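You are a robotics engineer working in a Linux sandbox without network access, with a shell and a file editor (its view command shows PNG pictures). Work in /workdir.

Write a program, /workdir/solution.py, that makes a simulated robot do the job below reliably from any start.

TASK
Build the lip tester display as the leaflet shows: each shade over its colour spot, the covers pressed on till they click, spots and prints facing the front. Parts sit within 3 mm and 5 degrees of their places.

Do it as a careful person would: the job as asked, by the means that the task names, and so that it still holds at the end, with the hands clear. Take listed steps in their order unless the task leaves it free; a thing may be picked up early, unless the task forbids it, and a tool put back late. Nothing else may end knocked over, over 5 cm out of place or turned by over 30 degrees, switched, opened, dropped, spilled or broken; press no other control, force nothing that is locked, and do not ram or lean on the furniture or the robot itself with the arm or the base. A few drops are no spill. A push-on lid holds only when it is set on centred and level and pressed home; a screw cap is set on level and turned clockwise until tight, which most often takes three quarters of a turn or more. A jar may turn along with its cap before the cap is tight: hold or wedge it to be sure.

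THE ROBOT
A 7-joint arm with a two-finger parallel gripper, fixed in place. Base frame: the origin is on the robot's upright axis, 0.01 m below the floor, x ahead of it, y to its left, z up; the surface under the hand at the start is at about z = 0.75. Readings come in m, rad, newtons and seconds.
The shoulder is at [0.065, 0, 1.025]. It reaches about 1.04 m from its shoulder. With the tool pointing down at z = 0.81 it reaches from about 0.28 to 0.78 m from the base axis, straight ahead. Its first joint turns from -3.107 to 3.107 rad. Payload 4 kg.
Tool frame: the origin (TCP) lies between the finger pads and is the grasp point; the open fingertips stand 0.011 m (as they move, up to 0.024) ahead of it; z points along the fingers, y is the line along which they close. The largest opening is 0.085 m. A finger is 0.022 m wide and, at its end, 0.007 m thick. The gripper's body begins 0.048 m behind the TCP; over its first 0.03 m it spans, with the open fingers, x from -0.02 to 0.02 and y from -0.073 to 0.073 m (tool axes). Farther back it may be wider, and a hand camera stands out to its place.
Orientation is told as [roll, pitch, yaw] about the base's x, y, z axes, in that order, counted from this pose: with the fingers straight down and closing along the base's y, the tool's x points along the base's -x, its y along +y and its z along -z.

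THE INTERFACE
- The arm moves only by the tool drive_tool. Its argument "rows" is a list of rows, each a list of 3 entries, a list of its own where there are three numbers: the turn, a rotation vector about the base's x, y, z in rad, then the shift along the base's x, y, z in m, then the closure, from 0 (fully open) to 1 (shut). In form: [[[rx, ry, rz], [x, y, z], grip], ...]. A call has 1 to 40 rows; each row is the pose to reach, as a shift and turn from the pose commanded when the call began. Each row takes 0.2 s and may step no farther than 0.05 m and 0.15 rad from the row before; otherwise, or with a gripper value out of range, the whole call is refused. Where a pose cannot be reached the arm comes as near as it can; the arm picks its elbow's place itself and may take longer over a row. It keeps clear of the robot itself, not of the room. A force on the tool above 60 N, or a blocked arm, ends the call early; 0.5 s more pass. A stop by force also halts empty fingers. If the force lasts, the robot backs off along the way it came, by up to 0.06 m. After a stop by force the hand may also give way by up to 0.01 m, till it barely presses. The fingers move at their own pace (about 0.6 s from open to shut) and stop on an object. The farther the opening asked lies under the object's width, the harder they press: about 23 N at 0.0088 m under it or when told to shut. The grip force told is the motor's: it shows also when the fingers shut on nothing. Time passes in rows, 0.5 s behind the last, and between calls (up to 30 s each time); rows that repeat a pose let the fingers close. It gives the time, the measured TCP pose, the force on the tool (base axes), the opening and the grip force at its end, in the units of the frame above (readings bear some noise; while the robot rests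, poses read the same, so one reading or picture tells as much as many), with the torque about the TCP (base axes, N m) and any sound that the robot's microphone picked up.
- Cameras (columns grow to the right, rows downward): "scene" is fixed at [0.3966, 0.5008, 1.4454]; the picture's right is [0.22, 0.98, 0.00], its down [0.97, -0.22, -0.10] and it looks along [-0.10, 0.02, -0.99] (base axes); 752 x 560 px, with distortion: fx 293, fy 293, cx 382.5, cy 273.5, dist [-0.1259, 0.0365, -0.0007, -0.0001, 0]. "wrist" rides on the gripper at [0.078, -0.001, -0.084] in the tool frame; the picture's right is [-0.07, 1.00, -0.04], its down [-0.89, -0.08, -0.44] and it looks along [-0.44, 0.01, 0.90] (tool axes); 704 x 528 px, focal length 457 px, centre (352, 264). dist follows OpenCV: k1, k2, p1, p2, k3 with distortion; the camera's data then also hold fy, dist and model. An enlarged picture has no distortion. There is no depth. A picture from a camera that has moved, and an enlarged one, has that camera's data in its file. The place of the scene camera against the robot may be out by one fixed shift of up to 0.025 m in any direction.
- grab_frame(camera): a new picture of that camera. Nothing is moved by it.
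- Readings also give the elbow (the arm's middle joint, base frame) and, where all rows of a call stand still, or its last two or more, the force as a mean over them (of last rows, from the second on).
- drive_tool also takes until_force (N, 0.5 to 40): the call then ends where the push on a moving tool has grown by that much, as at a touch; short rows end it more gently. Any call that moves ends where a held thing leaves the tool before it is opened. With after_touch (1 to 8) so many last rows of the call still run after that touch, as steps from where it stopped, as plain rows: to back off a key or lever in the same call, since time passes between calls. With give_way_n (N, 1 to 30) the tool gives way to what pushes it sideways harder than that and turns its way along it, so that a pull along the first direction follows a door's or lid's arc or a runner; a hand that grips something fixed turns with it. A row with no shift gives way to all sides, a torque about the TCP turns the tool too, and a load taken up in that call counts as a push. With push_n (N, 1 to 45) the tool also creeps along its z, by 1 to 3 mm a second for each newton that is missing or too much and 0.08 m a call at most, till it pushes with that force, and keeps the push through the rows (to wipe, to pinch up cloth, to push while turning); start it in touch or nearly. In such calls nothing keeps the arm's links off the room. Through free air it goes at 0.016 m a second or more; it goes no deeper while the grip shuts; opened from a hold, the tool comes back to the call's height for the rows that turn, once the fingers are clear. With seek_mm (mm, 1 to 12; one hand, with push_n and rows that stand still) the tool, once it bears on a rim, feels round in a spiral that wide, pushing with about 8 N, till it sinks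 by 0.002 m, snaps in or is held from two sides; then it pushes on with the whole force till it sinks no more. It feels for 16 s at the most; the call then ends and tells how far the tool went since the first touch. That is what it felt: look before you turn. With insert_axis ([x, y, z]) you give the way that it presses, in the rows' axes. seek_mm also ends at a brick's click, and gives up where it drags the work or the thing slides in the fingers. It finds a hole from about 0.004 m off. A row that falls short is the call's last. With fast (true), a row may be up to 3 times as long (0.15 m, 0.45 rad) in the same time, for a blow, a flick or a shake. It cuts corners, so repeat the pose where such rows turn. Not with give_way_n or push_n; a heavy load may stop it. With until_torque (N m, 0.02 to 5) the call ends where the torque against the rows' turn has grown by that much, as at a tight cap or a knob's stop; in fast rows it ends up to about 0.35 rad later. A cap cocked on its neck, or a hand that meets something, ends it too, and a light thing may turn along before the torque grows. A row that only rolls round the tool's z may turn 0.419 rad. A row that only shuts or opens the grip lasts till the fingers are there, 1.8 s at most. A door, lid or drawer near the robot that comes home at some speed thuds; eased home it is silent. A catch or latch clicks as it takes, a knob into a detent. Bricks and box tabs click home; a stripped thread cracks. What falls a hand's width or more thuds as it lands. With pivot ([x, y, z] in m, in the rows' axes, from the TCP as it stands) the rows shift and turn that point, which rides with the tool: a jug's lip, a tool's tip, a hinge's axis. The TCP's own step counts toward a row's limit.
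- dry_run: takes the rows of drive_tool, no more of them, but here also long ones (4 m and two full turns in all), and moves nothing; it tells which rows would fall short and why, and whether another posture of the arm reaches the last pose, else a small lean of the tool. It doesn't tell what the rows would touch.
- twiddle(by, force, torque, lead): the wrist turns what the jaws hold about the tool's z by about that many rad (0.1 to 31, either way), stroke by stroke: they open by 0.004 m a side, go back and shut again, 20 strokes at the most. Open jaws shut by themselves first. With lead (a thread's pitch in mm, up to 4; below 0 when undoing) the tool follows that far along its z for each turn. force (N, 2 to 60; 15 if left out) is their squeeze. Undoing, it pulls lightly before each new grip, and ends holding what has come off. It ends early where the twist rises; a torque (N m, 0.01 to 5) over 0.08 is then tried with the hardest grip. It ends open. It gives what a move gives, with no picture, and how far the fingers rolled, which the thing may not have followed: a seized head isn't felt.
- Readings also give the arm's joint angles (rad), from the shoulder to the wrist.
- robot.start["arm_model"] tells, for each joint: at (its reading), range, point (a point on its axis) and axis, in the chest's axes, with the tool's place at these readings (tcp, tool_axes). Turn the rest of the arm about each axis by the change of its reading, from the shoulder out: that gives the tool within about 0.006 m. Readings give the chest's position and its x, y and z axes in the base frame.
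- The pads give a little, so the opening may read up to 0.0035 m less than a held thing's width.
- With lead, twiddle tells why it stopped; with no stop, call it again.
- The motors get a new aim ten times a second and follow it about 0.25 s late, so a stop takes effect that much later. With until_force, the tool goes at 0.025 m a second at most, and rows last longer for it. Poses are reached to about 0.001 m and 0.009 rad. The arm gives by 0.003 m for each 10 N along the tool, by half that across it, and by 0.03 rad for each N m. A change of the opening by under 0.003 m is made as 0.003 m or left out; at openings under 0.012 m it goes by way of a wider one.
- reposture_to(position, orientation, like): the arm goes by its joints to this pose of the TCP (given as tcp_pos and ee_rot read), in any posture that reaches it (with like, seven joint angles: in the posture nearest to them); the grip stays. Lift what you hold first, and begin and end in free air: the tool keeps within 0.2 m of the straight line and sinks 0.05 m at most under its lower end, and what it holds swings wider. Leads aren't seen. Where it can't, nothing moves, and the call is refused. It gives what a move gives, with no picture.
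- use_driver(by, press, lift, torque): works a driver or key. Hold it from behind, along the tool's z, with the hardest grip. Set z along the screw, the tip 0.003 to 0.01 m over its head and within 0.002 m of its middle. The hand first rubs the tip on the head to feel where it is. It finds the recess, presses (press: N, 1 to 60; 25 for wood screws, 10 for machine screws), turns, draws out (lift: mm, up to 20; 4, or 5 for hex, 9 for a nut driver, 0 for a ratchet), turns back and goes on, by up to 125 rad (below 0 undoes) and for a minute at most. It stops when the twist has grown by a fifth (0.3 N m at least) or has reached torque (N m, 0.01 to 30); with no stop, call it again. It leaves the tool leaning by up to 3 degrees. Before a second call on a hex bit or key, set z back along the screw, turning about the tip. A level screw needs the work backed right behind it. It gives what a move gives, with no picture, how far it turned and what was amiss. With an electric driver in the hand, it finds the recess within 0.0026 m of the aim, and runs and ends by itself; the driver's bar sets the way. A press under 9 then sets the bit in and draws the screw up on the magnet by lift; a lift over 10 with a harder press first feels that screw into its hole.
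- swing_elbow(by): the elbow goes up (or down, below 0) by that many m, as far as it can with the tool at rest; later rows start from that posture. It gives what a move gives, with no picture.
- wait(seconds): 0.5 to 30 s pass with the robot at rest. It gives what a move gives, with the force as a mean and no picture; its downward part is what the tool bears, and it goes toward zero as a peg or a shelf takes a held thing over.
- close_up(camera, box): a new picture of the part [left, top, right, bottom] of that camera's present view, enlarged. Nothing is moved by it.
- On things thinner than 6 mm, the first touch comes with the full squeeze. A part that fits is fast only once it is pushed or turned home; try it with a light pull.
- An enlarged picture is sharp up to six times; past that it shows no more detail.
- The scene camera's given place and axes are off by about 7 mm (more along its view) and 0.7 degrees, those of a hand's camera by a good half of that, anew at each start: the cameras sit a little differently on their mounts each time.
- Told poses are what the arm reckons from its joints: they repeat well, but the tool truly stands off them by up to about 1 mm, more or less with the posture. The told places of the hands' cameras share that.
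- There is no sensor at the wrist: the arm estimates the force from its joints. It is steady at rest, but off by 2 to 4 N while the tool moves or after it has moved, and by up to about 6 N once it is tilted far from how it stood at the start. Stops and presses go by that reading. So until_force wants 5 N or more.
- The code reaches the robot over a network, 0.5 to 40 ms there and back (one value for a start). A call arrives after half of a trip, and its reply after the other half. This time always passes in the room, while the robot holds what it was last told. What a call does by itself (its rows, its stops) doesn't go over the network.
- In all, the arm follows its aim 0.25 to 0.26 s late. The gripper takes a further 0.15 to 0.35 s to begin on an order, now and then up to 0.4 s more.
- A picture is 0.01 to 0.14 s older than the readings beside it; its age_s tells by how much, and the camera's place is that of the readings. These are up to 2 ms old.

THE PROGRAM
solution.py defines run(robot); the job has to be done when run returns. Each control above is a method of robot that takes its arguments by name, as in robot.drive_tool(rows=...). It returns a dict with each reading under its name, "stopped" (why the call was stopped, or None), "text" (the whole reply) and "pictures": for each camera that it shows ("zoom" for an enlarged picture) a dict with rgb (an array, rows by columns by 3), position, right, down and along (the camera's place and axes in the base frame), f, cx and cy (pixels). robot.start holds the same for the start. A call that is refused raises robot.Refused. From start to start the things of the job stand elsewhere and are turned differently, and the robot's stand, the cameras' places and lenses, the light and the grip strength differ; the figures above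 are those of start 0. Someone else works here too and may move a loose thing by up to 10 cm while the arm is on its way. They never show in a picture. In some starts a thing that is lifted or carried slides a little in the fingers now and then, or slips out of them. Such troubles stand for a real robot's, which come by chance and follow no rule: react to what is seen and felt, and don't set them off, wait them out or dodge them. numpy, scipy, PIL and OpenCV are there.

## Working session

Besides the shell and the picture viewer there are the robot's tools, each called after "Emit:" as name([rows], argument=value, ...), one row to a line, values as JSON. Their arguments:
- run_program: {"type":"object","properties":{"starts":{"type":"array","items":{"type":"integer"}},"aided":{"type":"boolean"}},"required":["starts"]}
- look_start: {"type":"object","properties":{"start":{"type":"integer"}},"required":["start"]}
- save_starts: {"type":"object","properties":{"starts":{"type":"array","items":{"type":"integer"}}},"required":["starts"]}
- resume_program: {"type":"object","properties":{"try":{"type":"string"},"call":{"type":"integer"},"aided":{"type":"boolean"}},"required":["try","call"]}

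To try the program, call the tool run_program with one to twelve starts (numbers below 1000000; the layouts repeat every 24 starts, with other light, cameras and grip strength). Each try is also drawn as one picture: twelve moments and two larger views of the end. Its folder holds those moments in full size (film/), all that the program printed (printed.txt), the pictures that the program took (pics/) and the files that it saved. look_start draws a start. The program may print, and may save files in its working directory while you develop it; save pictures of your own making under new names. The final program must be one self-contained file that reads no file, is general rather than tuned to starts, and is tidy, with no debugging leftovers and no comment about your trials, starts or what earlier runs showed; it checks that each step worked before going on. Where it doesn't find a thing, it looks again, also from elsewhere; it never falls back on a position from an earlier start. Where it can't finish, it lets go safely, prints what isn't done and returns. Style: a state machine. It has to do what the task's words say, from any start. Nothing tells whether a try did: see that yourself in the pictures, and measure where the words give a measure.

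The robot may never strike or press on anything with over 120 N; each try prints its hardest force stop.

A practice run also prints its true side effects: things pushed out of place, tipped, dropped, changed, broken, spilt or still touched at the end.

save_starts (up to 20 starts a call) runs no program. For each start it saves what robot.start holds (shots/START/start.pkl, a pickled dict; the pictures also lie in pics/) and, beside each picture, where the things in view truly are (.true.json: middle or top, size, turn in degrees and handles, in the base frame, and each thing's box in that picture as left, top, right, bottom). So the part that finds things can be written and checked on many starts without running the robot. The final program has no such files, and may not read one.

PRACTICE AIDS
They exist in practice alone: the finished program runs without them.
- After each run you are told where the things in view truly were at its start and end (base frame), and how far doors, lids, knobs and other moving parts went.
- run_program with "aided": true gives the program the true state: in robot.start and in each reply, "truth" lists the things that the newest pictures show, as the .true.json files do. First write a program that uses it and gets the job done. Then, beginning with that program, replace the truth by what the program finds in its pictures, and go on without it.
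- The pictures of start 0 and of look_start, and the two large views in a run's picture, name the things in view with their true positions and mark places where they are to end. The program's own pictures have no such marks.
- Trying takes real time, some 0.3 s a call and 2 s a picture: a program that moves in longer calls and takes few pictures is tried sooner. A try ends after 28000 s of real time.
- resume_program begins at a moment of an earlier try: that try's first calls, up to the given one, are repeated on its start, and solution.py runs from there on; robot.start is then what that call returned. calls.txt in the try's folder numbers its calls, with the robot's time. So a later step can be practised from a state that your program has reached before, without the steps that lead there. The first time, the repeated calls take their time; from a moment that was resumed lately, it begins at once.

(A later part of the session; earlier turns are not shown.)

```bash
cd /workdir && cat src/70_scout.py
```

```text
# ---------------------------------------------------------------- looking about

TABLE_HEIGHT = 0.745
WORK_AREA = (-0.25, -0.45), (1.0, 1.0)
SURVEY_RINGS = (0.46, (80, 50, 20, -10, -35)), (0.72, (-25, -3, 19, 41, 63, 85))
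STOCK = {PANEL: 2, LIPSTICK_BAR: 1, GLOSS_BAR: 1, HEADER: 1, STRIP: 1, CUP: 1, GLOSS: 4, LIPSTICK: 4, COVER: 4}


class Scout:
    """Carries the wrist camera about and keeps the scene up to date."""

    def __init__(self, arm):
        self.arm, self.scene, self.mount, self.held = arm, None, np.eye(4), None
        self.lens = View(arm.robot.grab_frame(camera='wrist')['pictures']['wrist'], self.mount)
        self.camera = inverse(arm.frame) @ self.lens.told
        self.views = []

    def hand(self):
        held = self.held.at(inverse(self.arm.frame) @ self.held.frame).solids() if self.held else ()
        return Hand(max(self.arm.gap, self.arm.opening), held)

    def way_to(self, goal):
        if self.scene is None:
            return route(self.arm.frame, goal, self.hand(), [], TABLE_HEIGHT)
        return route(self.arm.frame, goal, self.hand(), self.scene.obstacles([self.held]), self.scene.floor)

    def moving(self, move, *arguments, **options):
        """Makes a move of the arm; what is held goes along."""
        start, gap = self.arm.frame, self.arm.gap
        arrived = move(*arguments, **options)
        if self.held:
            self.held.frame = self.arm.frame @ inverse(start) @ self.held.frame
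            if self.arm.gap < 0.6 * gap:
                part, self.held = self.held, None
                self.scene.forget(part)
                raise Trouble(f'the {part.kind.name} slipped out of the fingers')
        return arrived

    def travel(self, goal):
        """Moves through free air."""
        for attempt in range(3):
            way = self.way_to(goal)
            if way is None:
                raise Trouble('there is no free way')
            arrived = self.moving(self.arm.follow, way, 0.8 if self.held or attempt else 1.0)
            self.moving(self.arm.raise_elbow)
            if arrived:
                return
            if attempt and not self.held:
                self.arm.unwind()
        raise Trouble('the arm does not get there')

    def snap(self, points=None):
        """A picture from where the hand is, enlarged about the points if any are given."""
        if points is None:
            picture = self.arm.robot.grab_frame(camera='wrist')['pictures']['wrist']
        else:
            self.lens.told = self.arm.frame @ self.camera
            pixels, size = self.lens.project(points), self.lens.size
            half = size * np.clip(((np.ptp(pixels, axis=0) + 90) / size).max(), 0.4, 1) / 2
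            middle = np.clip((pixels.min(0) + pixels.max(0)) / 2, half, size - half)
            corners = np.r_[middle - half, middle + half].round(2).tolist()
            picture = self.arm.robot.close_up(camera='wrist', box=corners)['pictures']['zoom']
        return View(picture, self.mount, [solid.moved(self.arm.frame) for solid in finger_solids(self.arm.gap)])

    def aimed(self, eye, target, twist):
        """The tool pose that puts the camera at the eye with the target in view, leaning no more than it must."""
        outward = level(heading(target - SHOULDER) + twist)
        along = unit(target - eye)
        relief = swing(along, -Z - 0.2 * outward)
        along = turn(relief * min(1, 0.2 / (np.linalg.norm(relief) + 1e-9))) @ along
        down = unit(np.cross(along, np.cross(outward, Z)))
        return pose(eye, np.c_[np.cross(down, along), down, along]) @ inverse(self.camera)

    def look_at(self, points, earlier=(), slant=0.5, facing=None, but=(), headroom=0.1, twist=0.0, near=0.24):
        """Takes a picture of the points from a new side, about this slant off the vertical. None if it cannot."""
        target, solids = points.mean(0), self.scene.obstacles([self.held])
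        nearest = max(near, 2.3 * np.linalg.norm(points - target, axis=1).max())
        sides = np.array([Z] + [level(bearing) * np.sin(tilt) + Z * np.cos(tilt)
                                for tilt in (0.25, 0.45, 0.65, 0.85) for bearing in np.radians(np.arange(0, 360, 24))])
        merits = -np.abs(np.arccos(sides[:, 2]) - slant)
        if earlier:
            known = unit([view.eye - target for view in earlier])
            merits += 2 * np.minimum(np.arccos(np.clip(sides @ known.T, -1, 1)).min(1), 0.7)
        if facing is not None:
            merits += np.where(sides @ facing > 0.3, 2 * sides @ facing, -np.inf)
        extras = np.repeat([0, 0.08, 0.17], len(sides))
        eyes = target + np.tile(sides, (3, 1)) * (nearest + extras[:, None])
        frames = np.array([self.aimed(eye, target, twist) for eye in eyes])
        merits = np.tile(merits, 3) - 2 * extras - strain(frames)
        merits -= 0.5 * np.linalg.norm((frames - self.arm.frame)[:, :3, 3], axis=1)
        merits[frames[:, 2, 3] < self.scene.floor + headroom] = -np.inf
        hiding = [(self.scene.obstacles([self.held, *but])[:-1], 0.002)]
        for index in np.nonzero(np.isfinite(merits))[0]:
            merits[index] += 4 * in_sight(points[::len(points) // 30 + 1], eyes[index], hiding).mean()
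        hand = self.hand()
        for index in np.argsort(-merits)[:min(60, np.isfinite(merits).sum())]:
            if hand.room(frames[[index]], solids, 0.03)[0] >= 0.03 and self.way_to(frames[index]):
                self.travel(frames[index])
                view = self.snap(points)
                view.blockers += self.held.solids() if self.held else []
                return view
        return None

    def look_round(self, points, slants, **options):
        views = []
        for slant in slants:
            views += filter(None, [self.look_at(points, views, slant, **options)])
        return views

    def look_over(self, place, radius, slants):
        """Pictures of a patch of the table."""
        ring = [np.r_[place[:2], self.scene.floor + 0.03] + radius * level(angle) for angle in np.arange(12) * np.pi / 6]
        return self.look_round(np.array(ring), slants)

    def survey(self, offset=0.0):
        """Pictures of the whole table from high above."""
        views = []
        for radius, bearings in SURVEY_RINGS:
            for bearing in np.radians(bearings) - offset:
                outward = level(bearing)
                eye = np.r_[SHOULDER[:2], TABLE_HEIGHT + 0.455] + radius * outward
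                self.travel(pose(eye, np.c_[np.cross(outward, Z), -outward, -Z]) @ inverse(self.camera))
                views.append(self.snap())
        return views

    # ---- checking what is known

    def refit(self, part, views, slack=0.003):
        """A copy of the part fitted to the views."""
        solids = self.scene.solids([part])
        if not part.upright and len(views) > 1:
            return fit_lying(part, views, solids)
        return fit(part.at(part.frame), views, resting(part, slack), solids, reach=slack)

    def inspect(self, part):
        """Looks closely at a part and corrects its place. False if the pictures show that it is not there."""
        views = self.look_round(part.skin(), (0.55, 0.55) if part.upright else (0.5, 0.5, 0.3),
                                but=self.scene.group(part))
        fitted = self.refit(part, views, 0.004)
        part.match, part.views = fitted.match, views
        if part.match > FOUND:
            self.scene.move(part, fitted.frame)
        return part.match > FOUND or not visible_edges(part, views, self.scene.solids([part]))

    def read_faces(self, part, reading):
        """Looks at a part's front and back in turn, the nearer one first. Gives its pose for each, and the reading."""
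        sides = [part.at(part.seat(0, 0, 0, yaw)) for yaw in (0, np.pi)]
        for side in sorted(sides, key=lambda s: s.frame[:3, 1] @ (SHOULDER - s.centre)):
            half = part.kind.solids[0].half / MM
            points = np.array([side.point(*half * (x, -1, z)) for x in np.linspace(-1, 1, 5) for z in (1.2, 2)])
            view = self.look_at(points, slant=0.8, facing=-side.frame[:3, 1], but=[part])
            yield side.frame, reading(side, [view] if view else part.views, self.scene.solids([part]))

    def study(self, part):
        """Finds out which way round a part stands, and its shade or those of its spots."""
        solids, about = self.scene.solids([part]), pose(axes=turn(Z * np.pi))
        if part.kind in (LIPSTICK, GLOSS):
            part.colour = side_colour(part, part.views, solids, *((6, 24) if part.kind is LIPSTICK else (18, 46)))
        elif part.kind is PANEL:
            sides = [fit(part.at(frame), part.views, resting(part, 0.001), solids, 0.002)
                     for frame in (part.frame, part.frame @ about)]
            part.frame = max(sides, key=lambda side: side.match).frame
        elif part.kind in BARS:
            for frame, spots in self.read_faces(part, spot_colours):
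                if spots is not None:
                    part.frame, part.colour = frame if spots else frame @ about, spots or None
                if spots:
                    break
        elif part.kind in (HEADER, STRIP):
            for frame, contrast in self.read_faces(part, print_contrast):
                if contrast is not None:
                    part.frame = frame if contrast > 0.085 else frame @ about
                    break

    # ---- finding things

    def find_base(self):
        """Finds the base, and by it the table's height, the size of the kit and how the camera sits."""
        chart, yaws = Chart(self.views, *WORK_AREA, 0.004), np.radians(np.arange(0, 360, 3))
        base = max((chart.search(Part(BASE, pose(Z * TABLE_HEIGHT), scale), yaws, 1)[0]
                    for scale in (0.94, 0.98, 1.02, 1.06)), key=lambda part: part.match)
        ways = resting(base, 0.01, 0.01)
        sides = [fit(base.at(base.seat(0, 0, 0, yaw)), self.views, ways, reach=0.008, sizing=0.03) for yaw in (0, np.pi)]
        self.scene = Scene(sides[0])
        views = self.views + self.look_round(base.skin(), (0.0, 0.65, 0.65, 0.65), but=sides, headroom=0.27)
        trials = []
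        for side in sides:
            self.mount[:] = np.eye(4)
            for reach in (0.012, 0.003):
                fit(side, views, ways, reach=reach, sizing=0.03, mounting=1)
            trials.append((side, self.mount.copy()))
        base, self.mount[:] = max(trials, key=lambda trial: trial[0].match)
        if base.match < 0.65:
            raise Trouble('the display base was not found')
        self.scene, self.views, base.views = Scene(base), views, views

    def calibrate(self):
        """Refines the camera's mount with near pictures of the base, taken with the hand turned this way and that."""
        scene, base = self.scene, self.scene.base
        for twist, share in ((-1.5, 1.0), (-1.5, 0.3), (0.0, 0.3), (1.5, 0.3), (1.5, 1.0)):
            points = base.centre + share * (base.skin() - base.centre)
            base.views = base.views + self.look_round(points, (0.3,), but=[base], twist=twist, near=0.17)
        for reach in (0.004, 0.002):
            fit(base, base.views, resting(base, 0.01, 0.01), scene.solids([base]), reach, sizing=0.03, mounting=1)
        for part in scene.parts[1:]:
            part.frame, part.scale = shifted(part.frame, Z * (base.frame[2, 3] - scene.floor)), base.scale
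        scene.floor, scene.scale = base.frame[2, 3], base.scale

    def find_large(self):
        """Finds the rack with what stands in it, the tray and the bars."""
        scene, chart = self.scene, Chart(self.views, *WORK_AREA, 0.004)
        for guess in scene.candidates(FULL_RACK, chart, STANDING, [scene.floor], 4):
            extent = np.vstack([guess.skin(), guess.skin() + Z * 0.15])
            views = self.look_round(extent, (0.5, 0.6), headroom=0.27)
            near = Chart(self.views + views, guess.centre - 0.2, guess.centre + 0.2, 0.003)
            found = scene.candidates(FULL_RACK, near, STANDING, [scene.floor], 3)
            if found and found[0].match > 0.68:
                break
        else:
            raise Trouble('the rack was not found')
        rack = scene.add(Part(RACK, found[0].frame, scene.scale))
        for kind, y, yaw in RACK_SLOTS:
            scene.add(Part(kind, rack.seat(0, y, 5, yaw), scene.scale), rack).views = near.views
        self.views = near.views
        if not scene.adopt(scene.candidates(TRAY, chart, STANDING, [scene.floor], 3), 1):
            raise Trouble('the tray was not found')
        bars = scene.adopt(scene.candidates(LIPSTICK_BAR, chart, STANDING, [scene.floor], 3)
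                           + scene.candidates(GLOSS_BAR, chart, STANDING, [scene.floor], 3), 2)
        scene.clutter = clutter_in(self.views, scene.solids(), scene.floor)
        self.calibrate()
        if len(bars) == 2:
            for part, kind in zip(sorted(bars, key=lambda bar: -top_brightness(bar, self.views)), BARS):
                part.kind = kind
        for part in [rack, *scene.all(TRAY), *bars]:
            self.inspect(part)
        for part in bars + scene.group(rack):
            self.study(part)

    def find(self, kind, views, low, high, sure=0.72):
        """Searches the views for missing things of a kind, and looks closely at each that seems to be one."""
        scene, chart = self.scene, Chart(views, low, high, 0.002 if kind.tubes else 0.003)
        for attitude in attitudes_of(kind):
            if len(scene.all(kind)) >= STOCK[kind]:
                return
            count, misses = 100 if kind is LIPSTICK and attitude is STANDING else 20 if kind.tubes else 5, 0
            for part in scene.candidates(kind, chart, attitude, scene.levels(kind, attitude), count):
                if len(scene.all(kind)) >= STOCK[kind] or part.match < sure - 0.32 or misses == 3:
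                    break
                if not scene.taken(part, scene.solids()):
                    self.inspect(scene.add(part, scene.holder_of(part)))
                    if part.match > sure:
                        self.study(part)
                    else:
                        scene.forget(part)
                        misses += 1

    def follow(self, holder, views):
        """Finds the base, the rack or the tray again near where it was."""
        scene = self.scene
        chart = Chart(views, holder.centre - 0.3, holder.centre + 0.3, 0.003)
        guesses = [holder] + chart.search(holder.at(pose(Z * scene.floor, holder.frame[:3, :3])), np.radians(np.arange(-60, 61, 2)), 3)
        trials = []
        for frame in [guess.frame for guess in guesses]:
            scene.move(holder, frame)
            trials.append(self.refit(holder, views, 0.006))
        best = max(trials, key=lambda trial: trial.match)
        scene.move(holder, (best if best.match > max(FOUND, trials[0].match + 0.05) else trials[0]).frame)

    def review(self, views):
        """Holds what is known against new pictures: follows holders that moved and forgets parts that are gone."""
        scene = self.scene
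        shown = [part for part in scene.parts
                 if part is not self.held and any(view.frames(part.skin()).mean() > 0.7 for view in views)]
        for part in shown:
            if part.kind not in STOCK:
                self.follow(part, views)
        bearing = [part.holder for part in scene.parts]
        if any(part.kind in BARS and part.holder is scene.base for part in scene.parts):
            bearing += scene.all(PANEL)
        for part in shown:
            if part.kind in STOCK and part not in bearing and visible_edges(part, views, scene.solids([part])):
                if self.refit(part, views).match < FOUND and not self.inspect(part):
                    scene.forget(part)
```

```bash
cd /workdir && cat src/80_job.py
```

```text
# ---------------------------------------------------------------- the job

TRIES = 12
LEEWAY = 0.041


class Seat:
    """A place of the display: what belongs there, on which other seat's part, where, and how deep it goes in."""

    def __init__(self, kind, below, foot, depth=0, spot=None):
        self.kind, self.below, self.foot, self.depth, self.spot = kind, below, foot, depth, spot
        self.part = None

    @property
    def filled(self):
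        """The part that is there, or one as it will be."""
        return self.part or Part(self.kind, self.place.frame, self.below.filled.scale)

    @property
    def place(self):
        holder = self.below.filled
        return Place(holder, holder.seat(*self.foot), self.depth * MM * holder.scale)

    def holds(self, part):
        """Whether a part is at this seat."""
        distance, angle = apart(part.frame, self.place.frame)
        return distance < 0.004 and (between(part.axis, Z) if part.kind.tubes else angle) < 0.07


def leaflet(base):
    """The seats, step by step."""
    ground = Seat(BASE, None, None)
    ground.part = base
    left, right, cup, strip, header = (Seat(kind, ground, foot) for kind, foot in BASE_SLOTS)
    low, high = Seat(LIPSTICK_BAR, ground, (0, -15, 44), 12), Seat(GLOSS_BAR, ground, (0, 31.5, 84), 12)
    lipsticks, glosses = ([Seat(kind, bar, (x, 0, 5), spot=spot) for spot, x in enumerate(POCKETS)]
                          for kind, bar in ((LIPSTICK, low), (GLOSS, high)))
    covers = [Seat(COVER, lipstick, (0, 0, 28), 22) for lipstick in lipsticks]
    return [[left, right], [low], [high], lipsticks, glosses, covers, [cup], [strip], [header]]


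class Job:
    """The state machine. Each state is a method that returns the next one."""

    def __init__(self, robot):
        self.arm = Arm(robot)
        self.scout = Scout(self.arm)
        self.scene = self.seat = self.place = self.origin = self.transfer = self.stroke = self.hover = None
        self.steps, self.tries, self.homes = [], Counter(), {}
        self.parking, self.misses = False, 0

    @property
    def seats(self):
        return list(itertools.chain(*self.steps))

    def run(self):
        state = self.survey
        while state:
            try:
                state = state()
            except (Trouble, self.arm.robot.Refused) as trouble:
                state = self.after(trouble, state)
        missing = Counter(seat.kind.name for seat in self.seats if not seat.part)
        if self.steps and not missing:
            print('The display is built.')
        else:
            print('Not done:', ', '.join(f'{count} x {name}' for name, count in missing.items()) or 'the whole display')

    def after(self, trouble, state):
        """The state that follows a trouble."""
        print(f'{state.__name__}: {trouble}')
        self.tries[self.seat] += 1
        if state == self.finish:
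            return None
        if self.tries[self.seat] > (TRIES if self.steps else 2):
            return self.finish
        return self.recover if self.steps else self.survey

    # ---- finding out what to do

    def survey(self):
        """Finds everything on the table."""
        scout = self.scout
        self.arm.unwind()
        scout.scene = None
        scout.views = scout.survey(0.1 * self.tries[None])
        scout.find_base()
        scout.find_large()
        scene = self.scene = scout.scene
        tray = scene.all(TRAY)[0]
        scout.views += scout.look_over(tray.centre, 0.15, (0.0, 0.5, 0.5))
        for kind in (GLOSS, CUP, LIPSTICK, COVER):
            area = (tray.centre - 0.25, tray.centre + 0.25) if kind in (GLOSS, COVER) else WORK_AREA
            scout.find(kind, scout.views, *area)
        self.steps = leaflet(scene.base)
        return self.choose

    def choose(self):
        """Picks the next seat of the leaflet, and a part and a grip for it."""
        scene, self.transfer = self.scene, None
        for seat in self.seats:
            seat.part = seat.part if seat.part in scene.parts else None
        step = next((step for step in self.steps if not all(seat.part for seat in step)), [])
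        seats = sorted((seat for seat in step if not seat.part),
                       key=lambda seat: -np.linalg.norm(seat.place.frame[:3, 3] - SHOULDER))
        self.seat = seats[0] if seats else None
        self.tries[self.seat] += 1
        if self.tries[self.seat] > TRIES:
            return self.finish
        if not seats:
            return self.tidy
        loose = [part for part in scene.all(self.seat.kind) if part not in [seat.part for seat in step]]
        if len(loose) < len(seats):
            return self.search
        self.stroke = self.better_reach(len(seats) == len(step))
        if self.stroke:
            return self.slide
        pairs = self.matches(seats, loose)
        for seat, part in pairs:
            if seat.holds(part):
                self.seat, self.transfer, part.holder = seat, Transfer(0, part, None, None, None), seat.below.part
                return self.press if part.kind is COVER else self.check
        return self.approach if self.plan_direct(seats, pairs) or self.plan_regrip(pairs) else self.search

    def matches(self, seats, loose):
        """The pairs of a seat and a part that may go there: a shade goes over its spot."""
        if self.seat.spot is None:
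            return list(itertools.product(seats, loose))
        bar = self.seat.below.part
        if bar.colour is None:
            bar.colour = next((spots for frame, spots in self.scout.read_faces(bar, spot_colours)
                               if spots and frame[:3, 1] @ bar.frame[:3, 1] > 0), None)
        for part in loose:
            if part.colour is None and self.scout.inspect(part):
                self.scout.study(part)
        if any(part.colour is None for part in [bar, *loose]):
            raise Trouble('the shades cannot be told')
        spots = tint([bar.colour[seat.spot] for seat in seats])
        unlike = ((spots[:, None] - tint([part.colour for part in loose])) ** 2).sum(2)
        return [(seats[i], loose[j]) for i, j in zip(*linear_sum_assignment(unlike))]

    def transfer_of(self, part, start, goal):
        plan = plan_transfer(part.at(start), goal, self.scene.obstacles([part]), self.scene.floor)
        return plan and plan._replace(part=part)

    def plan_direct(self, seats, pairs):
        for seat in seats:
            plans = [self.transfer_of(part, part.frame, seat.place.frame) for other, part in pairs if other is seat]
            if any(plans):
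                self.seat, self.place, self.parking = seat, seat.place, False
                self.transfer = min(filter(None, plans), key=lambda plan: plan.cost)
                return True
        return False

    def plan_regrip(self, pairs):
        """Plans to put a part down where it can be taken with a grip that suits its seat."""
        for seat, part in pairs:
            found = []
            for place in self.scene.stops(part)[:10]:
                first = self.transfer_of(part, part.frame, place.frame)
                second = first and self.transfer_of(part, place.frame, seat.place.frame)
                if second:
                    found.append((first.cost + second.cost, first, place))
            if found:
                _, self.transfer, self.place = min(found, key=lambda entry: entry[0])
                self.parking = True
                return True
        print(f'choose: no grip brings a {self.seat.kind.name} to its place')
        return False

    # ---- moving the rack and the base

    def strayed(self, holder, motion=np.eye(4)):
        """Whether a holder, after this motion, is too far from where it belongs."""
        distance, angle = apart(motion @ holder.frame, self.homes.get(holder, holder.frame))
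        return distance > LEEWAY or angle > 0.4

    def better_reach(self, fresh):
        """A slide that brings the cards in the rack, or the last seats of the display, well within reach."""
        scene, kind = self.scene, self.seat.kind
        last = [seat for seat in self.seats if seat.kind in (CUP, STRIP, HEADER)]
        if kind is STRIP and scene.all(STRIP)[0].holder in scene.all(RACK):
            holder, handles, steps, penalty = scene.all(RACK)[0], scene.all(STRIP), 28, 0.7
            demands = [pick_demand(part, seat.place.frame, scene.obstacles(scene.group(holder)))
                       for seat in last for part in scene.group(holder) if part.kind is seat.kind]
        elif kind is LIPSTICK and fresh:
            holder, handles, steps, penalty = scene.base, [scene.base, *scene.all(LIPSTICK_BAR)], 4, np.inf
            built = [scene.base] + [seat.filled for seat in self.seats if seat not in last]
            demands = [seat_demand(seat.filled, [solid for part in built for solid in part.solids()]) for seat in last]
            if reach_drawback(demands)(np.eye(4)) < 10:
                return None
        else:
            return None

        def drawback(motion):
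            return reach_drawback(demands)(motion) + (penalty if self.strayed(holder, motion) else 0)

        plans = (plan_slide(holder, handle, np.sign(handle.frame[:2, 1] @ (handle.centre - SHOULDER)[:2]), drawback, steps, scene)
                 for handle in handles)
        return next(filter(None, plans), None)

    def slide(self):
        """Slides a holder a short way with the sides of the open fingers, and looks where it got to."""
        arm, holder, frames = self.arm, self.stroke.holder, self.stroke.frames[:9]
        arm.opening = SLIDE_GAP
        self.scout.travel(shifted(frames[0], Z * HOVER))
        if self.scout.refit(holder, [self.scout.snap()]).match > 0.4:
            self.homes.setdefault(holder, holder.frame)
            self.hover = arm.frame
            arm.line_to(frames[0], 0.005, until_force=8)
            if apart(arm.frame, frames[0])[0] < 0.005:
                arm.line_to(frames[-1], 0.004, until_force=25)
                self.scene.move(holder, min(frames, key=lambda f: apart(f, arm.frame)) @ inverse(frames[0]) @ holder.frame)
                arm.shift(unit((frames[0] - frames[-1])[:3, 3]) * 0.004, 0.004)
            self.rise()
        self.scout.follow(holder, self.scout.look_over(holder.centre, 0.14, (0.3, 0.5)))
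        return self.choose

    def tidy(self):
        """Pushes the rack back if it was pulled far, and looks the finished display over."""
        scene, rack = self.scene, self.scene.all(RACK)[0]
        if self.strayed(rack):
            def drawback(motion):
                return np.linalg.norm(np.divide(apart(motion @ rack.frame, self.homes[rack]), (0.01, 0.1)))

            side = np.sign(rack.frame[:3, 1] @ (rack.frame - self.homes[rack])[:3, 3])
            self.stroke = plan_slide(rack, rack, side, drawback, 28, scene)
            if self.stroke:
                return self.slide
            print('tidy: the rack cannot be pushed back')
        self.arm.opening = OPEN
        self.scout.review(self.scout.look_over(scene.base.centre, 0.16, (0.2, 0.5)))
        return self.finish if all(seat.part in scene.parts for seat in self.seats) else self.choose

    # ---- bringing a part to its place

    def approach(self):
        """Hovers over the part and makes sure of its place."""
        _, part, grip, pick, _ = self.transfer
        self.arm.opening = opening_at(pick, grip.width, self.scene.obstacles([part]))
        self.scout.travel(shifted(pick, Z * HOVER))
        seen = self.scout.refit(part, [self.scout.snap()], 0.002)
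        if seen.match < 0.5:
            raise Trouble(f'the {part.kind.name} is not where it was')
        self.transfer = self.transfer._replace(pick=seen.frame @ inverse(part.frame) @ pick)
        part.frame = seen.frame
        return self.pick

    def pick(self):
        _, part, grip, pick, _ = self.transfer
        arm, opening, self.hover = self.arm, self.arm.opening, shifted(pick, Z * HOVER)
        arm.line_to(self.hover, 0.005)
        arm.line_to(pick, 0.005, until_force=8)
        if apart(arm.frame, pick)[0] > 0.003:
            raise Trouble(f'the fingers met something on their way to the {part.kind.name}')
        if self.scout.refit(part, [self.scout.snap()], 0.002).match < 0.4:
            raise Trouble(f'the {part.kind.name} is not between the fingers')
        arm.open_to(0)
        if not -0.004 < arm.gap - grip.width < 0.0025 or arm.gap < 0.001:
            arm.open_to(opening)
            raise Trouble(f'the fingers did not close on the {part.kind.name}')
        self.origin, self.misses = Place(part.holder, part.frame), 0
        self.scene.lift(part)
        self.scout.held, part.frame = part, arm.frame @ inverse(grip.frame)
        self.rise()
        return self.carry

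    def carry(self):
        """Takes the part over its place, as it now sits in the fingers."""
        part, grip = self.transfer.part, self.transfer.grip
        grip = grip._replace(frame=inverse(part.frame) @ self.arm.frame)
        cost, release = plan_release(part, grip, self.place.frame, self.scene.obstacles([part]), least=-0.0005)
        if not np.isfinite(cost):
            self.misses += 2
            raise Trouble(f'the {part.kind.name} cannot be set down as it is held')
        self.transfer = self.transfer._replace(grip=grip, release=inverse(self.place.frame) @ release)
        self.scout.travel(shifted(release @ grip.frame, Z * HOVER))
        return self.align

    def align(self):
        """Looks at the part in the fingers and at its place."""
        _, part, grip, _, release = self.transfer
        view, holder, target = self.scout.snap(), self.place.holder, self.place.frame @ release
        part.frame = fit_held(part, view, self.arm.frame).frame
        distance, angle = apart(part.frame, self.arm.frame @ inverse(grip.frame))
        if distance > 0.004 or angle > 0.08:
            raise Trouble(f'the {part.kind.name} has slid in the fingers')
        if holder:
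            seen = self.scout.refit(holder, [view])
            if seen.match > 0.55:
                target = seen.frame @ inverse(holder.frame) @ target
            elif not self.misses:
                raise Trouble(f'the {holder.kind.name} is not seen where it was')
        self.transfer = self.transfer._replace(release=target)
        return self.insert

    def insert(self):
        """Lowers the part till it bears, and feels for the opening if it bears on the rim."""
        part, target, arm, move = self.transfer.part, self.transfer.release, self.arm, self.scout.moving
        home = target @ inverse(part.frame) @ arm.frame
        leaning, self.hover = between(target[:3, 2], self.place.frame[:3, 2]) > 0.05, shifted(home, Z * HOVER)
        depth = 0.005 if leaning else self.place.depth
        move(arm.line_to, shifted(self.hover, -Z * 0.005), 0.005)
        if move(arm.line_to, shifted(home, Z * (depth + 0.004)), 0.005, until_force=8):
            move(arm.line_to, shifted(home, -Z * (0 if leaning else 0.009)), 0.002, until_force=10 if depth else 6)
        limit = max(0.5 * depth, 0.004)
        if limit < (arm.frame - home)[2, 3] < depth + 0.008 and depth > 0.005:
            move(arm.seek)
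        part.frame = fit_held(part, self.scout.snap(), arm.frame).frame
        miss = (part.frame - target)[:3, 3]
        if miss[2] > limit or depth and (np.hypot(*miss[:2]) > 0.007 or between(part.axis, target[:3, 2]) > 0.15):
            raise Trouble(f'the {part.kind.name} does not go into its place')
        return self.release

    def release(self):
        part, width = self.transfer.part, self.transfer.grip.width
        self.arm.open_to(min(width + 0.009, opening_at(self.arm.frame, width, self.scene.obstacles([part]))))
        self.scout.held, part.frame, part.holder = None, self.place.frame, self.place.holder
        self.rise()
        return self.review if self.parking else self.press if part.kind is COVER else self.check

    def press(self):
        """Presses a cover home with the shut fingertips."""
        cover, arm = self.transfer.part, self.arm
        top = plan_press(cover, self.scene.obstacles([cover, cover.holder]))
        if top is None:
            raise Trouble('the fingertips cannot get onto the cover')
        arm.opening = 0
        self.scout.travel(shifted(top, Z * 0.035))
        if self.scout.refit(cover, [self.scout.snap()]).match < 0.45 and not self.scout.inspect(cover):
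            raise Trouble('the cover is not on its lipstick')
        self.scout.travel(shifted(top, Z * 0.02))
        self.hover, rest = shifted(top, Z * 0.04), arm.force[2]
        arm.sounds.clear()
        arm.line_to(shifted(top, -Z * 0.006), 0.003, until_force=8)
        pushed = 0.0
        while not arm.sounds and arm.force[2] - rest < 45 and pushed < 0.04 and (arm.frame - top)[2, 3] > -0.004:
            arm.shift(-Z * 0.004, 0.0021)
            pushed += 0.004
        home = 'snap' in arm.sounds or abs((arm.frame - top)[2, 3] + 0.001) < 0.0015 and self.tries[self.seat] > 2
        arm.shift(Z * pushed, 0.008)
        self.rise()
        if not home:
            raise Trouble('the cover did not click')
        return self.check

    def check(self):
        part, scout = self.transfer.part, self.scout
        if scout.refit(part, [scout.snap()]).match < 0.7 and not (scout.inspect(part) and self.seat.holds(part)):
            raise Trouble(f'the {part.kind.name} does not sit in its place')
        self.seat.part = part
        return self.choose

    def rise(self):
        """Goes straight back up from among the things."""
        hover, self.hover = self.hover, None
        if hover is not None:
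            self.scout.moving(self.arm.shift, Z * (hover - self.arm.frame)[2, 3], 0.009)

    # ---- after a trouble

    def recover(self):
        """Gets the hand clear. What it holds is tried again, and then put down for a new grip."""
        scout = self.scout
        self.rise()
        if not scout.held:
            return self.review
        self.misses += 1
        if self.misses > 2:
            places = [self.origin] + self.scene.stops(scout.held)
            self.place, self.parking = places[(self.misses // 3 - 1) % len(places)], True
        holder = self.scene.holder_of(scout.held.at(self.place.frame))
        if holder:
            scout.follow(holder, scout.look_over(holder.centre, 0.18, (0.0, 0.5)))
        return self.carry

    def review(self):
        """Looks again at the part that was last handled and at all that is round it."""
        scout, scene = self.scout, self.scene
        self.arm.opening = OPEN
        if self.transfer:
            part = self.transfer.part
            views = scout.look_over(part.centre, 0.17, (0.0, 0.5, 0.5))
            scout.review(views)
            if part in scene.parts and not (scout.inspect(part) and (part.holder or part.match > 0.8)):
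                scene.forget(part)
            for kind in STOCK:
                scout.find(kind, views, part.centre - 0.3, part.centre + 0.3)
        return self.choose

    def search(self):
        """Looks over the whole table for what is missing."""
        self.arm.opening, tries = OPEN, self.tries[self.seat]
        self.tries[self.seat] += 2
        views = self.scout.survey(0.05 * (1 + tries % 4))
        self.scout.review(views)
        for kind in STOCK:
            self.scout.find(kind, views, *WORK_AREA, sure=max(0.72 - 0.02 * tries, 0.6))
        return self.choose

    def finish(self):
        """Sets down what is still held where it was taken, and lifts the hand clear."""
        self.rise()
        if self.scout.held:
            pick, width = self.transfer.pick, self.transfer.grip.width
            with suppress(Trouble):
                self.scout.travel(shifted(pick, Z * HOVER))
            self.hover = self.arm.frame
            self.arm.shift(Z * (self.scene.floor - self.arm.frame[2, 3]), 0.004, until_force=6)
            self.arm.open_to(width + 0.009)
            self.scout.held = None
            self.rise()
        self.scout.travel(frames_of(np.array([[0.7, 0.45, 0.4, 0, 0, 0]]))[0])


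def run(robot):
    Job(robot).run()
```

```bash
cd /workdir && cat src/40_scene.py; cat dev/debug_tail.py; cat dev/sum.py; cat dev/t23.py
```

```text
# ---------------------------------------------------------------- colours

def tint(rgb):
    """A colour without its brightness."""
    rgb = np.asarray(rgb, float) + 4
    return rgb / rgb.sum(-1, keepdims=True)


def side_colour(part, views, solids, low, high):
    """The colour of a round part's side between two heights of its drawing, or None where no view shows it."""
    samples = []
    for view in views:
        eye = apply(inverse(part.frame), view.eye)
        if np.hypot(eye[0], eye[1]) > 0.3 * abs(eye[2]):
            points = np.array([part.point(*level(heading(eye) + side) * part.kind.tubes[0][0] + Z * z)
                               for side in (-0.6, -0.3, 0.3, 0.6) for z in np.linspace(low, high, 6)])
            samples.extend(view.colours(points)[view.sees(points, solids)])
    return np.median(samples, axis=0) if len(samples) > 8 else None


def face_colours(part, views, solids, places, normal):
    """The colours at places of a flat face in the view that shows them best, or None."""
    points, normal = np.array([part.point(*place) for place in places]), part.frame[:3, :3] @ normal
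    for view in sorted(views, key=lambda v: -unit(v.eye - points.mean(0)) @ normal):
        if unit(view.eye - points.mean(0)) @ normal > 0.22 and view.sees(points, solids).all():
            return view.colours(points)
    return None


def spot_colours(bar, views, solids):
    """The colours of the spots on the bar's front: none if it is plain, None if it is not seen."""
    places = [(x + dx, -19, z) for x in POCKETS + (-95, -85, 85, 95) for dx in (-4, 0, 4) for z in (8, 9, 10)]
    colours = face_colours(bar, views, solids, places, -Y)
    if colours is None:
        return None
    colours = np.median(colours.reshape(8, 9, 3), axis=1)
    contrast = np.linalg.norm(tint(colours[:4]) - np.median(tint(colours[4:]), axis=0), axis=1)
    return list(colours[:4]) if np.median(contrast) > 0.09 else []


def top_brightness(bar, views):
    colours = face_colours(bar, views, (), [(x, y, 18) for x in (-80, -40, 0, 40, 80) for y in (-12, 12)], Z)
    return 0.0 if colours is None else np.percentile(colours.sum(1), 30)


def print_contrast(card, views, solids):
    """How much the colour changes over the card's front, or None if that is not seen."""
    width, thickness, height = card.kind.solids[0].half / MM * 2
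    heights = np.linspace(max(25, height * 0.6), height * 0.88, 8)
    places = [(x, -thickness / 2, z) for x in np.linspace(-0.4, 0.4, 40) * width for z in heights]
    colours = face_colours(card, views, solids, places, -Y)
    if colours is None:
        return None
    shades = np.log(colours.sum(1) + 30).reshape(40, 8)
    return np.abs(np.diff(shades, axis=0)).mean(0).max()


def fit_lying(part, views, solids):
    """A copy of a lying part, fitted with all freedom. Of a tube's two ends, shape or colour tells the top."""
    ways, height = resting(part, 0.003, 0.004, 0.1), part.kind.height / MM

    def turned_over(tube):
        return tube.at(turned(tube.frame, tube.frame[:3, 0] * np.pi, tube.centre))

    trials = [part.at(part.frame)] + [turned_over(part)] * (part.kind in (LIPSTICK, CUP))
    part = max((fit(trial, views, ways, solids, 0.006) for trial in trials), key=lambda trial: trial.match)
    if part.match < 0.3:
        return part
    if part.kind in (COVER, GLOSS):
        fit(part, views, ways, solids)
        foot, top = (side_colour(part, views, solids, z, z + 2) for z in (1, height - 3))
        if foot is not None and top is not None and (tint(top).min() < tint(foot).min()) != (part.kind is COVER):
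            part = turned_over(part)
    return fit(part, views, ways, solids, 0.003)


# ---------------------------------------------------------------- other things on the table

def textured_points(views):
    """Points in space from features that two views share."""
    sift, matcher, points = cv2.SIFT_create(700), cv2.BFMatcher(), [np.zeros((0, 3))]
    features = [(view, *sift.detectAndCompute(cv2.cvtColor(view.rgb, cv2.COLOR_RGB2GRAY), None)) for view in views]
    for (a, keys_a, marks_a), (b, keys_b, marks_b) in itertools.combinations(features, 2):
        if min(len(keys_a), len(keys_b)) < 10 or not 0.08 < np.linalg.norm(a.eye - b.eye) < 0.4:
            continue
        pairs = [m for m, n in matcher.knnMatch(marks_a, marks_b, k=2) if m.distance < 0.8 * n.distance]
        if pairs:
            ray_a = a.rays(np.array([keys_a[m.queryIdx].pt for m in pairs]))
            ray_b = b.rays(np.array([keys_b[m.trainIdx].pt for m in pairs]))
            normal, base = np.cross(ray_a, ray_b), b.eye - a.eye
            depth = (np.cross(base, ray_b) * normal).sum(1) / np.maximum((normal ** 2).sum(1), 1e-9)
            good = (np.abs(unit(normal) @ base) < 0.0012) & (depth > 0.1) & (depth < 0.8)
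            points.append((a.eye + depth[:, None] * ray_a)[good])
    return np.unique(np.vstack(points).round(3), axis=0)


def board_through(points, floor):
    """The leaning board that most of the points lie on, or None."""
    triples = points[np.random.default_rng(0).integers(len(points), size=(300, 3))]
    normals = unit(np.cross(triples[:, 1] - triples[:, 0], triples[:, 2] - triples[:, 0]))
    on = np.abs(normals @ points.T - (normals * triples[:, 0]).sum(1, keepdims=True)) < 0.004
    on &= (np.hypot(normals[:, 0], normals[:, 1]) > 0.4)[:, None]
    points = points[on[on.sum(1).argmax()]]
    if len(points) < 15:
        return None
    middle = points.mean(0)
    normal = np.linalg.svd(points - middle, full_matrices=False)[2][2]
    normal *= np.sign(normal[2])
    across = unit(np.cross(Z, normal))
    up = np.cross(normal, across)
    foot = middle + up * (floor - middle[2]) / up[2]
    along = (points - foot) @ across / MM
    return box((along.min() - 45, along.max() + 45), (-10, 420), (-60, 2)).moved(pose(foot, np.c_[across, up, normal]))


def clutter_in(views, known, floor):
    """Solids for the printed things that are not of the kit: leaflets and cartons."""
    points = textured_points(views)
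    keep = points[:, 2] > floor + 0.012
    for solid in known:
        keep &= solid.distance(points) > 0.015
    points, solids = points[keep], []
    if len(points) < 2:
        return solids
    groups = fclusterdata(points, 0.07, 'distance')
    for group in (points[groups == label] for label in np.unique(groups)):
        if len(group) >= 15 and group[:, 2].max() > floor + 0.07:
            solids.append(board_through(group, floor))
        elif len(group) >= 8 and np.median(group[:, 2]) < floor + 0.06:
            middle = np.median(group, axis=0)
            solids.append(rod(28, (floor - middle[2]) / MM, 0).moved(pose(middle)))
    return [solid for solid in solids if solid]


# ---------------------------------------------------------------- the table

STANDING, LYING = np.eye(3), turn(Y * np.pi / 2)
FOUND = 0.5


def attitudes_of(kind):
    """The ways in which a kind of part may rest."""
    if kind.tubes:
        return STANDING, LYING
    return (STANDING, LYING, LYING.T) if kind is PANEL else (STANDING, turn(X * np.pi / 2))


class Place:
    """Where a part may be put: its pose on a holder, or on the table, and how deep it goes in."""

    def __init__(self, holder, frame, depth=None):
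        self.holder, self.local, self.depth = holder, frame, depth or 0.0
        if holder:
            self.local = inverse(holder.frame) @ frame
            self.depth = depth or max(0.0, holder.kind.height * holder.scale - self.local[2, 3])

    @property
    def frame(self):
        return self.holder.frame @ self.local if self.holder else self.local


class Scene:
    """All that is known about the table."""

    def __init__(self, base):
        self.base, self.parts, self.clutter, self.vacant = base, [base], [], []
        self.floor, self.scale = base.frame[2, 3], base.scale

    def all(self, kind):
        return [part for part in self.parts if part.kind is kind]

    def add(self, part, holder=None):
        part.holder = holder
        self.parts.append(part)
        return part

    def group(self, part):
        """The part and all that it carries."""
        return [part] + [p for child in self.parts if child.holder is part for p in self.group(child)]

    def move(self, part, frame):
        change = frame @ inverse(part.frame)
        for member in self.group(part):
            member.frame = change @ member.frame

    def solids(self, but=()):
        return [solid for part in self.parts if part not in but for solid in part.solids()]

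    def obstacles(self, but=()):
        return self.solids(but) + self.clutter + [Solid(pose(Z * (self.floor - 0.1)), (3, 3, 0.1))]

    def levels(self, kind, attitude):
        """The heights of the surfaces on which a part may rest."""
        if attitude is STANDING and kind is not COVER:
            return [self.floor + (0 if kind in (LIPSTICK, CUP, *BARS) else 0.005 * self.scale)]
        return [self.floor + height * self.scale for height in (0, TRAY.height, BASE.height)]

    def holder_of(self, part):
        """The base, rack or tray that a part stands on, or None."""
        return next((holder for holder in self.parts if holder.kind in (BASE, RACK, TRAY)
                     and holder.solids()[0].distance(np.r_[part.centre[:2], holder.centre[2]]) < 0), None)

    def forget(self, part):
        self.parts = [other for other in self.parts if other not in self.group(part)]

    def lift(self, part):
        """Notes that a part has left its place."""
        if not part.holder:
            self.vacant += [part.point(x, 0, 0) for x in (-60, 0, 60)] if part.kind in BARS else [part.centre]
        part.holder = None

    def stops(self, part):
        """Places where a part can be put down for a new grip."""
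        if part.kind in (PANEL, HEADER, STRIP):
            rack = self.all(RACK)[0]
            slots = [(rack, (0, y, 5), yaw) for kind, y, yaw in RACK_SLOTS if kind is part.kind]
            slots += [(self.base, foot, 0.0) for kind, foot in BASE_SLOTS if kind is part.kind]
            places = [Place(holder, holder.seat(*foot, yaw + half)) for holder, foot, yaw in slots for half in (0, np.pi)]
        else:
            attitudes = (STANDING, LYING.T) if part.kind.tubes and part.kind is not CUP else (STANDING, turn(Z * np.pi / 2))
            places = [Place(None, self.laid(part.kind, turn(Z * heading(spot - SHOULDER)) @ attitude, spot, self.floor).frame)
                      for spot in self.vacant for attitude in attitudes]
        others = [solid for other in self.parts if other is not part for solid in other.solids()] + self.clutter

        def free(place):
            skin = part.at(place.frame).skin()
            skin = skin[skin[:, 2] > self.floor + 0.035] if place.holder else skin
            return all(solid.distance(skin).min() > (0.002 if place.holder else 0.025) for solid in others)

        return sorted(filter(free, places), key=lambda place: abs(np.linalg.norm(place.frame[:2, 3]) - 0.55))

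    def laid(self, kind, attitude, spot, height):
        """A part that rests in this attitude on a surface, with its middle over a spot."""
        part = Part(kind, pose(axes=attitude), self.scale)
        return part.at(pose(np.r_[spot[:2] - part.centre[:2], height - part.skin()[:, 2].min()], attitude))

    def candidates(self, kind, chart, attitude, heights, count):
        """The likeliest places of a kind of thing that no known part takes up, fitted to the chart's views."""
        solids, found = self.solids(), []
        size, standing = np.ptp(kind.skin, axis=0).max(), attitude is STANDING
        yaws = np.arange(0, 2 * np.pi, 2.5 * chart.cell / size)
        if kind.tubes:
            yaws = [0.0] if standing else np.radians(np.arange(0, 180, 12))
        for height in heights:
            model = self.laid(kind, attitude, np.zeros(2), height)
            places = [place for place in chart.search(model, yaws, 3 * count) if not self.taken(place, solids)]
            found += [fit(part, chart.views, resting(part, 0.003), solids) if standing else fit_lying(part, chart.views, solids)
                      for part in places[:count]]
        return sorted(found, key=lambda part: -part.match)

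    @staticmethod
    def taken(part, solids):
        """Whether the middle of the part lies in or against one of the solids."""
        room = 0.6 * part.kind.solids[0].half.min()
        return any(np.linalg.norm(s.centre - part.centre) < s.radius + room and s.distance(part.centre) < room
                   for s in solids)

    def adopt(self, candidates, count):
        """Adds the best of the candidates that keep clear of each other, up to a count."""
        added = []
        for part in sorted(candidates, key=lambda part: -part.match):
            if len(added) < count and part.match > FOUND and not self.taken(part, self.solids()):
                added.append(self.add(part))
        return added
import time, pickle, sys, traceback
np.set_printoptions(precision=1, suppress=True, linewidth=200)
_log = open('log.txt', 'w')
_S = {'truth': [], 't': 0, 'pic': 0, 'n': 0}
def LOG(*a):
    print('%4d %4d' % (_S['n'], _S['t']), *a, file=_log, flush=True)
class _Robot:
    def __init__(s, r): s.r, s.start, s.Refused = r, r.start, r.Refused; _S['truth'] = r.start.get('truth') or []
    def __getattr__(s, name):
        def call(**kw):
            _S['n'] += 1
            r = getattr(s.r, name)(**kw)
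            if r.get('pictures'): _S['truth'] = r.get('truth') or []; _S['picture'] = list(r['pictures'].values())[0]
            _S['t'] = r.get('time_s', _S['t'])
            if (r.get('stopped') and 'until_force' not in kw) or 'out of reach' in r['text'] or r.get('heard'):
                LOG('   !!', name, r.get('stopped'), r.get('heard'), 'SHORT' * ('out of reach' in r['text']), r.get('joint angles'))
            return r
        return call
_NAMES = {'side panel': 'stepped side panel', 'lipstick': 'matt lipstick', 'lip gloss': 'sealed lip gloss', 'cover': 'lipstick cover'}
def _err(part, axes=np.eye(3)):
    T = [t for t in _S['truth'] if t['name'] == _NAMES.get(part.kind.name, part.kind.name)]
    if not T: return '-'
    t = min(T, key=lambda t: np.linalg.norm(t['centre'] - part.centre))
    return 'err%s yaw %s tilt %s' % ((part.centre - t['centre']) @ axes * 1e3, '-' if part.kind.tubes else '%.1f' % np.degrees(wrap(heading(part.frame[:3, 0]) - np.radians(t['yaw']))), t['tilt'])
def _wrap(cls, name, after):
    f = getattr(cls, name)
    def g(self, *a, **k):
        r = f(self, *a, **k); after(self, r, *a, **k); return r
    g.__name__ = name; setattr(cls, name, g)
_wrap(Scout, 'refit', lambda s, r, part, views, *a, **k: LOG('  refit', sys._getframe(2).f_code.co_name, part.kind.name, 'lying' * (not part.upright), len(views), '%.2f' % r.match, 'd', (r.centre - part.centre) * 1e3, _err(r)))
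_wrap(Scout, 'study', lambda s, r, part: LOG('  study', part.kind.name, part.centre * 1e3, None if part.colour is None else np.round(part.colour, 3).tolist(), _err(part)))
_wrap(Scout, 'find_base', lambda s, r: LOG('base %.2f scale %.3f' % (s.scene.base.match, s.scene.scale), _err(s.scene.base)))
def _chosen(s, r):
    t = s.transfer
    if r == s.approach: LOG('CHOOSE', t.part.kind.name, s.seat.foot, 'parking' * s.parking, 'cost %.1f' % t.cost, 'width %.0f' % (t.grip.width * 1e3), 'tilt %.0f' % np.degrees(between(t.grip.frame[:3, 2], -Z)), t.grip.frame[:3, 3] * 1e3, 'lean %.0f' % np.degrees(between(t.release[:3, 2], Z)))
_wrap(Job, 'choose', _chosen)
_wrap(Job, 'pick', lambda s, r: LOG('  picked gap %.1f' % (s.arm.gap * 1e3), 'q', np.array(s.arm.joints)))
_wrap(Scout, 'calibrate', lambda s, r: LOG('calib %.2f scale %.3f' % (s.scene.base.match, s.scene.scale), len(s.scene.base.views), _err(s.scene.base), s.mount[:3, 3] * 1e3, rotvec_of(s.mount) * 1e3, 'clutter', ''.join('Bo'[c.round] for c in s.scene.clutter)))
def _after(s, r, trouble, state):
    LOG('TROUBLE', state.__name__, trouble, '->', r and r.__name__, 'tcp', s.arm.frame[:3, 3] * 1e3, 'gap %.1f' % (s.arm.gap * 1e3))
_wrap(Job, 'after', _after)
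def _over(s, r, place, *a):
    LOG('  look_over', len(r), [(t['name'][-9:], np.round(np.array(t['centre']) * 1e3).astype(int).tolist(), t['yaw'], t['tilt']) for t in _S['truth'] if t['tilt'] > 5])
_wrap(Scout, 'look_over', _over)
_fit_held = fit_held
def fit_held(part, view, tool):
    r = _fit_held(part, view, tool); R = tool[:3, :3]
    LOG('  in hand: belief', _err(part, R), '| fit %.2f' % r.match, (r.frame - part.frame)[:3, 3] * 1e3, '%.1f' % np.degrees(rotvec_of(r.frame @ inverse(part.frame)) @ R[:, 1]), _err(r, R))
    return r
_insert = Job.insert
def insert(s):
    _S['home'] = s.transfer.release @ inverse(s.transfer.part.frame) @ s.arm.frame
    try: return _insert(s)
    finally: LOG('   down', (s.arm.frame - _S['home'])[:3, 3] * 1e3, 'F', s.arm.force, 'q', np.array(s.arm.joints))
Job.insert = insert
_seek = Arm.seek
def seek(s): LOG('   seek', (s.frame - _S['home'])[:3, 3] * 1e3); _seek(s)
Arm.seek = seek
_wrap(Job, 'slide', lambda s, r: LOG('NOTE slide', s.stroke.holder.kind.name, len(s.stroke.frames) - 1, 'from home', np.array(apart(s.stroke.holder.frame, s.homes.get(s.stroke.holder, s.stroke.holder.frame))) * [1e3, 57.3]))
_follow = Scout.follow
def follow(s, h, views):
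    f = h.frame; _follow(s, h, views); d = np.array(apart(f, h.frame)) * [1e3, 57.3]
    if d[0] > 3: LOG('NOTE follow', h.kind.name, d)
Scout.follow = follow
_wrap(Scene, 'forget', lambda s, r, p: sys._getframe(2).f_code.co_name != 'find' and LOG('NOTE forget', p.kind.name, p.centre * 1e3, '%.2f' % p.match))
_wrap(Job, 'plan_regrip', lambda s, r, pairs: LOG('NOTE regrip', r, r and s.place.frame[:3, 2:].T.ravel() * [1, 1, 1, 1e3, 1e3, 1e3]))
def _matches(s, r, seats, loose):
    if s.seat.spot is not None and len(seats) == 4:
        U = ((tint(s.seat.below.part.colour)[:, None] - tint([p.colour for p in loose])) ** 2).sum(2)
        c = sorted(U[range(4), list(p)].sum() for p in itertools.permutations(range(4)))
        LOG('shades %.4f %.4f' % (c[0], c[1]))
_wrap(Job, 'matches', _matches)
_choose = Job.choose
def choose(s):
    sc = s.scene; ix = lambda p: sc.parts.index(p) if p in sc.parts else None
    _S.setdefault('states', {})[_S['n']] = dict(parts=[(p.kind.name, p.frame, p.colour, ix(p.holder)) for p in sc.parts], clutter=[(c.frame, c.half, c.round) for c in sc.clutter],
        vacant=list(sc.vacant), floor=sc.floor, scale=sc.scale, mount=s.scout.mount.copy(), seats=[ix(x.part) for x in s.seats], homes={ix(h): f for h, f in s.homes.items()}, opening=s.arm.opening, tool=s.arm.frame)
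    pickle.dump(_S['states'], open('states.pkl', 'wb'))
    return _choose(s)
Job.choose = choose
def run(robot):
    t0 = time.time()
    try: Job(_Robot(robot)).run()
    except Exception: LOG(traceback.format_exc()); print(traceback.format_exc()[-400:])
    LOG('real', int(time.time() - t0), 'cpu', int(time.process_time()))
"""python3 dev/sum.py runs/017* : one short token per transfer, full lines for anything odd"""
import sys,re
import numpy as np
def vec(s): return np.array(re.search(r'\[([^\]]*)\]',s).group(1).replace(',',' ').split(),float)
for d in sys.argv[1:]:
    out=[d.split('/')[-1]]; 
    for l in open(d+'/log.txt'):
        l=l.rstrip(); b=l[10:].strip(); n=l[:4].strip()
        if b.startswith('calib'): out.append(b[:22]+b[b.index(' clutter'):])
        elif b.startswith('CHOOSE'):
            nm=b[7:re.search(r' \(| None',b).start()]; c=float(re.search(r'cost (\S+)',b).group(1)); t=re.search(r'tilt (\S+)',b).group(1)
            out.append('|'+{'side panel':'P','lipstick bar':'W','gloss bar':'B','lipstick':'L','lip gloss':'G','cover':'C','wand cup':'U','price strip':'S','header card':'H'}[nm]+(f'{c}/{t}' if c>1.2 else ''))
        elif b.startswith('refit') and b.split()[1] in('approach','pick','align','check'):
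            m=float(re.search(r' (\d\.\d\d) d',b).group(1)); dd=np.linalg.norm(vec(b))
            if m<.68 or dd>3: out.append(f'{b.split()[1][:2]}@{n}:{m}/{dd:.0f}')
        elif b.startswith('in hand') and 'err' in b[:24]:
            e=vec(b); t=int(re.search(r'tilt (\d+)',b).group(1))
            if np.abs(e).max()>2.5 or t>2: out.append(f'slid@{n}{e.tolist()}t{t}')
        elif b.startswith('down') or b.startswith('seek'):
            z=vec(b)[2]
            if z>2.8 or z<-2 or b[0]=='s': out.append(f'{b[:4]}{z:.0f}')
        elif b.startswith('shades'):
            x,y=map(float,b.split()[1:])
            if y<1.6*x: out.append(b)
        elif b.startswith('TROUBLE') or b.startswith('NOTE'): out.append('{@'+n+' '+re.sub(r'\s+',' ',b.split(' ',1)[1].split(' -> ')[0])[:110]+'}')
        elif b.startswith('!!') and 'snap' not in b and 'sank' not in b: out.append(f'!!@{n} {b[3:110]}')
        elif b.startswith('real'): out.append(l[:10]+b)
        elif 'Error' in l: out.append(l)
    print(' '.join(out))
"""offline run of Job.choose on all layouts with ideal execution"""
from t12 import *
def job_of(n):
    sc=scene(n); j=Job.__new__(Job); j.scene=sc; j.steps=leaflet(sc.base); j.tries=Counter(); j.homes={}; j.parking=False
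    r,s,h=[sc.all(k)[0] for k in (RACK,STRIP,HEADER)]
    r.frame=pose((s.frame+h.frame)[:3,3]/2-Z*.005*sc.scale,turn(Z*(heading((h.frame-s.frame)[:3,3])-np.pi/2)))
    for p in sc.parts:
        if p.kind in STOCK: p.holder=sc.holder_of(p)
    col=np.array([[200,0,0],[0,200,0],[0,0,200],[99,99,99]])
    for b in BARS: sc.all(b)[0].colour=list(col)
    for k in (LIPSTICK,GLOSS):
        for p,c in zip(sc.all(k),col): p.colour=c
    return j
if __name__=='__main__':
  for n in map(int,sys.argv[1:]):
    j=job_of(n+24); sc=j.scene; o=f'{n}'; t0=time.time()
    while True:
        st=j.choose()
        if st==j.tidy:
            try: st=j.tidy()
            except AttributeError: break
        if st==j.approach:
            t=j.transfer; sc.lift(t.part); t.part.frame=j.place.frame; t.part.holder=j.place.holder
            if not j.parking: j.seat.part=t.part
            if j.parking or t.cost>1.5: o+=' %s%s %.1f/%d'%(t.part.kind.name[-5:],'*'*j.parking,t.cost,round(np.degrees(between(t.grip.frame[:3,2],-Z))))
        elif st==j.slide:
            h,F=j.stroke.holder,j.stroke.frames[:9]; j.homes.setdefault(h,h.frame); sc.move(h,F[-1]@inverse(F[0])@h.frame)
            o+=' [%s %d t%d->%d,%d°]'%(h.kind.name[-4:],len(j.stroke.frames)-1,np.degrees(between(F[0,:3,2],-Z)),*np.array(apart(h.frame,j.homes[h]))*[1e3,57.3])
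        else: o+=' FAIL '+st.__name__+' '+j.seat.kind.name; break
    print(o,'t%d'%(time.time()-t0),flush=True)
```

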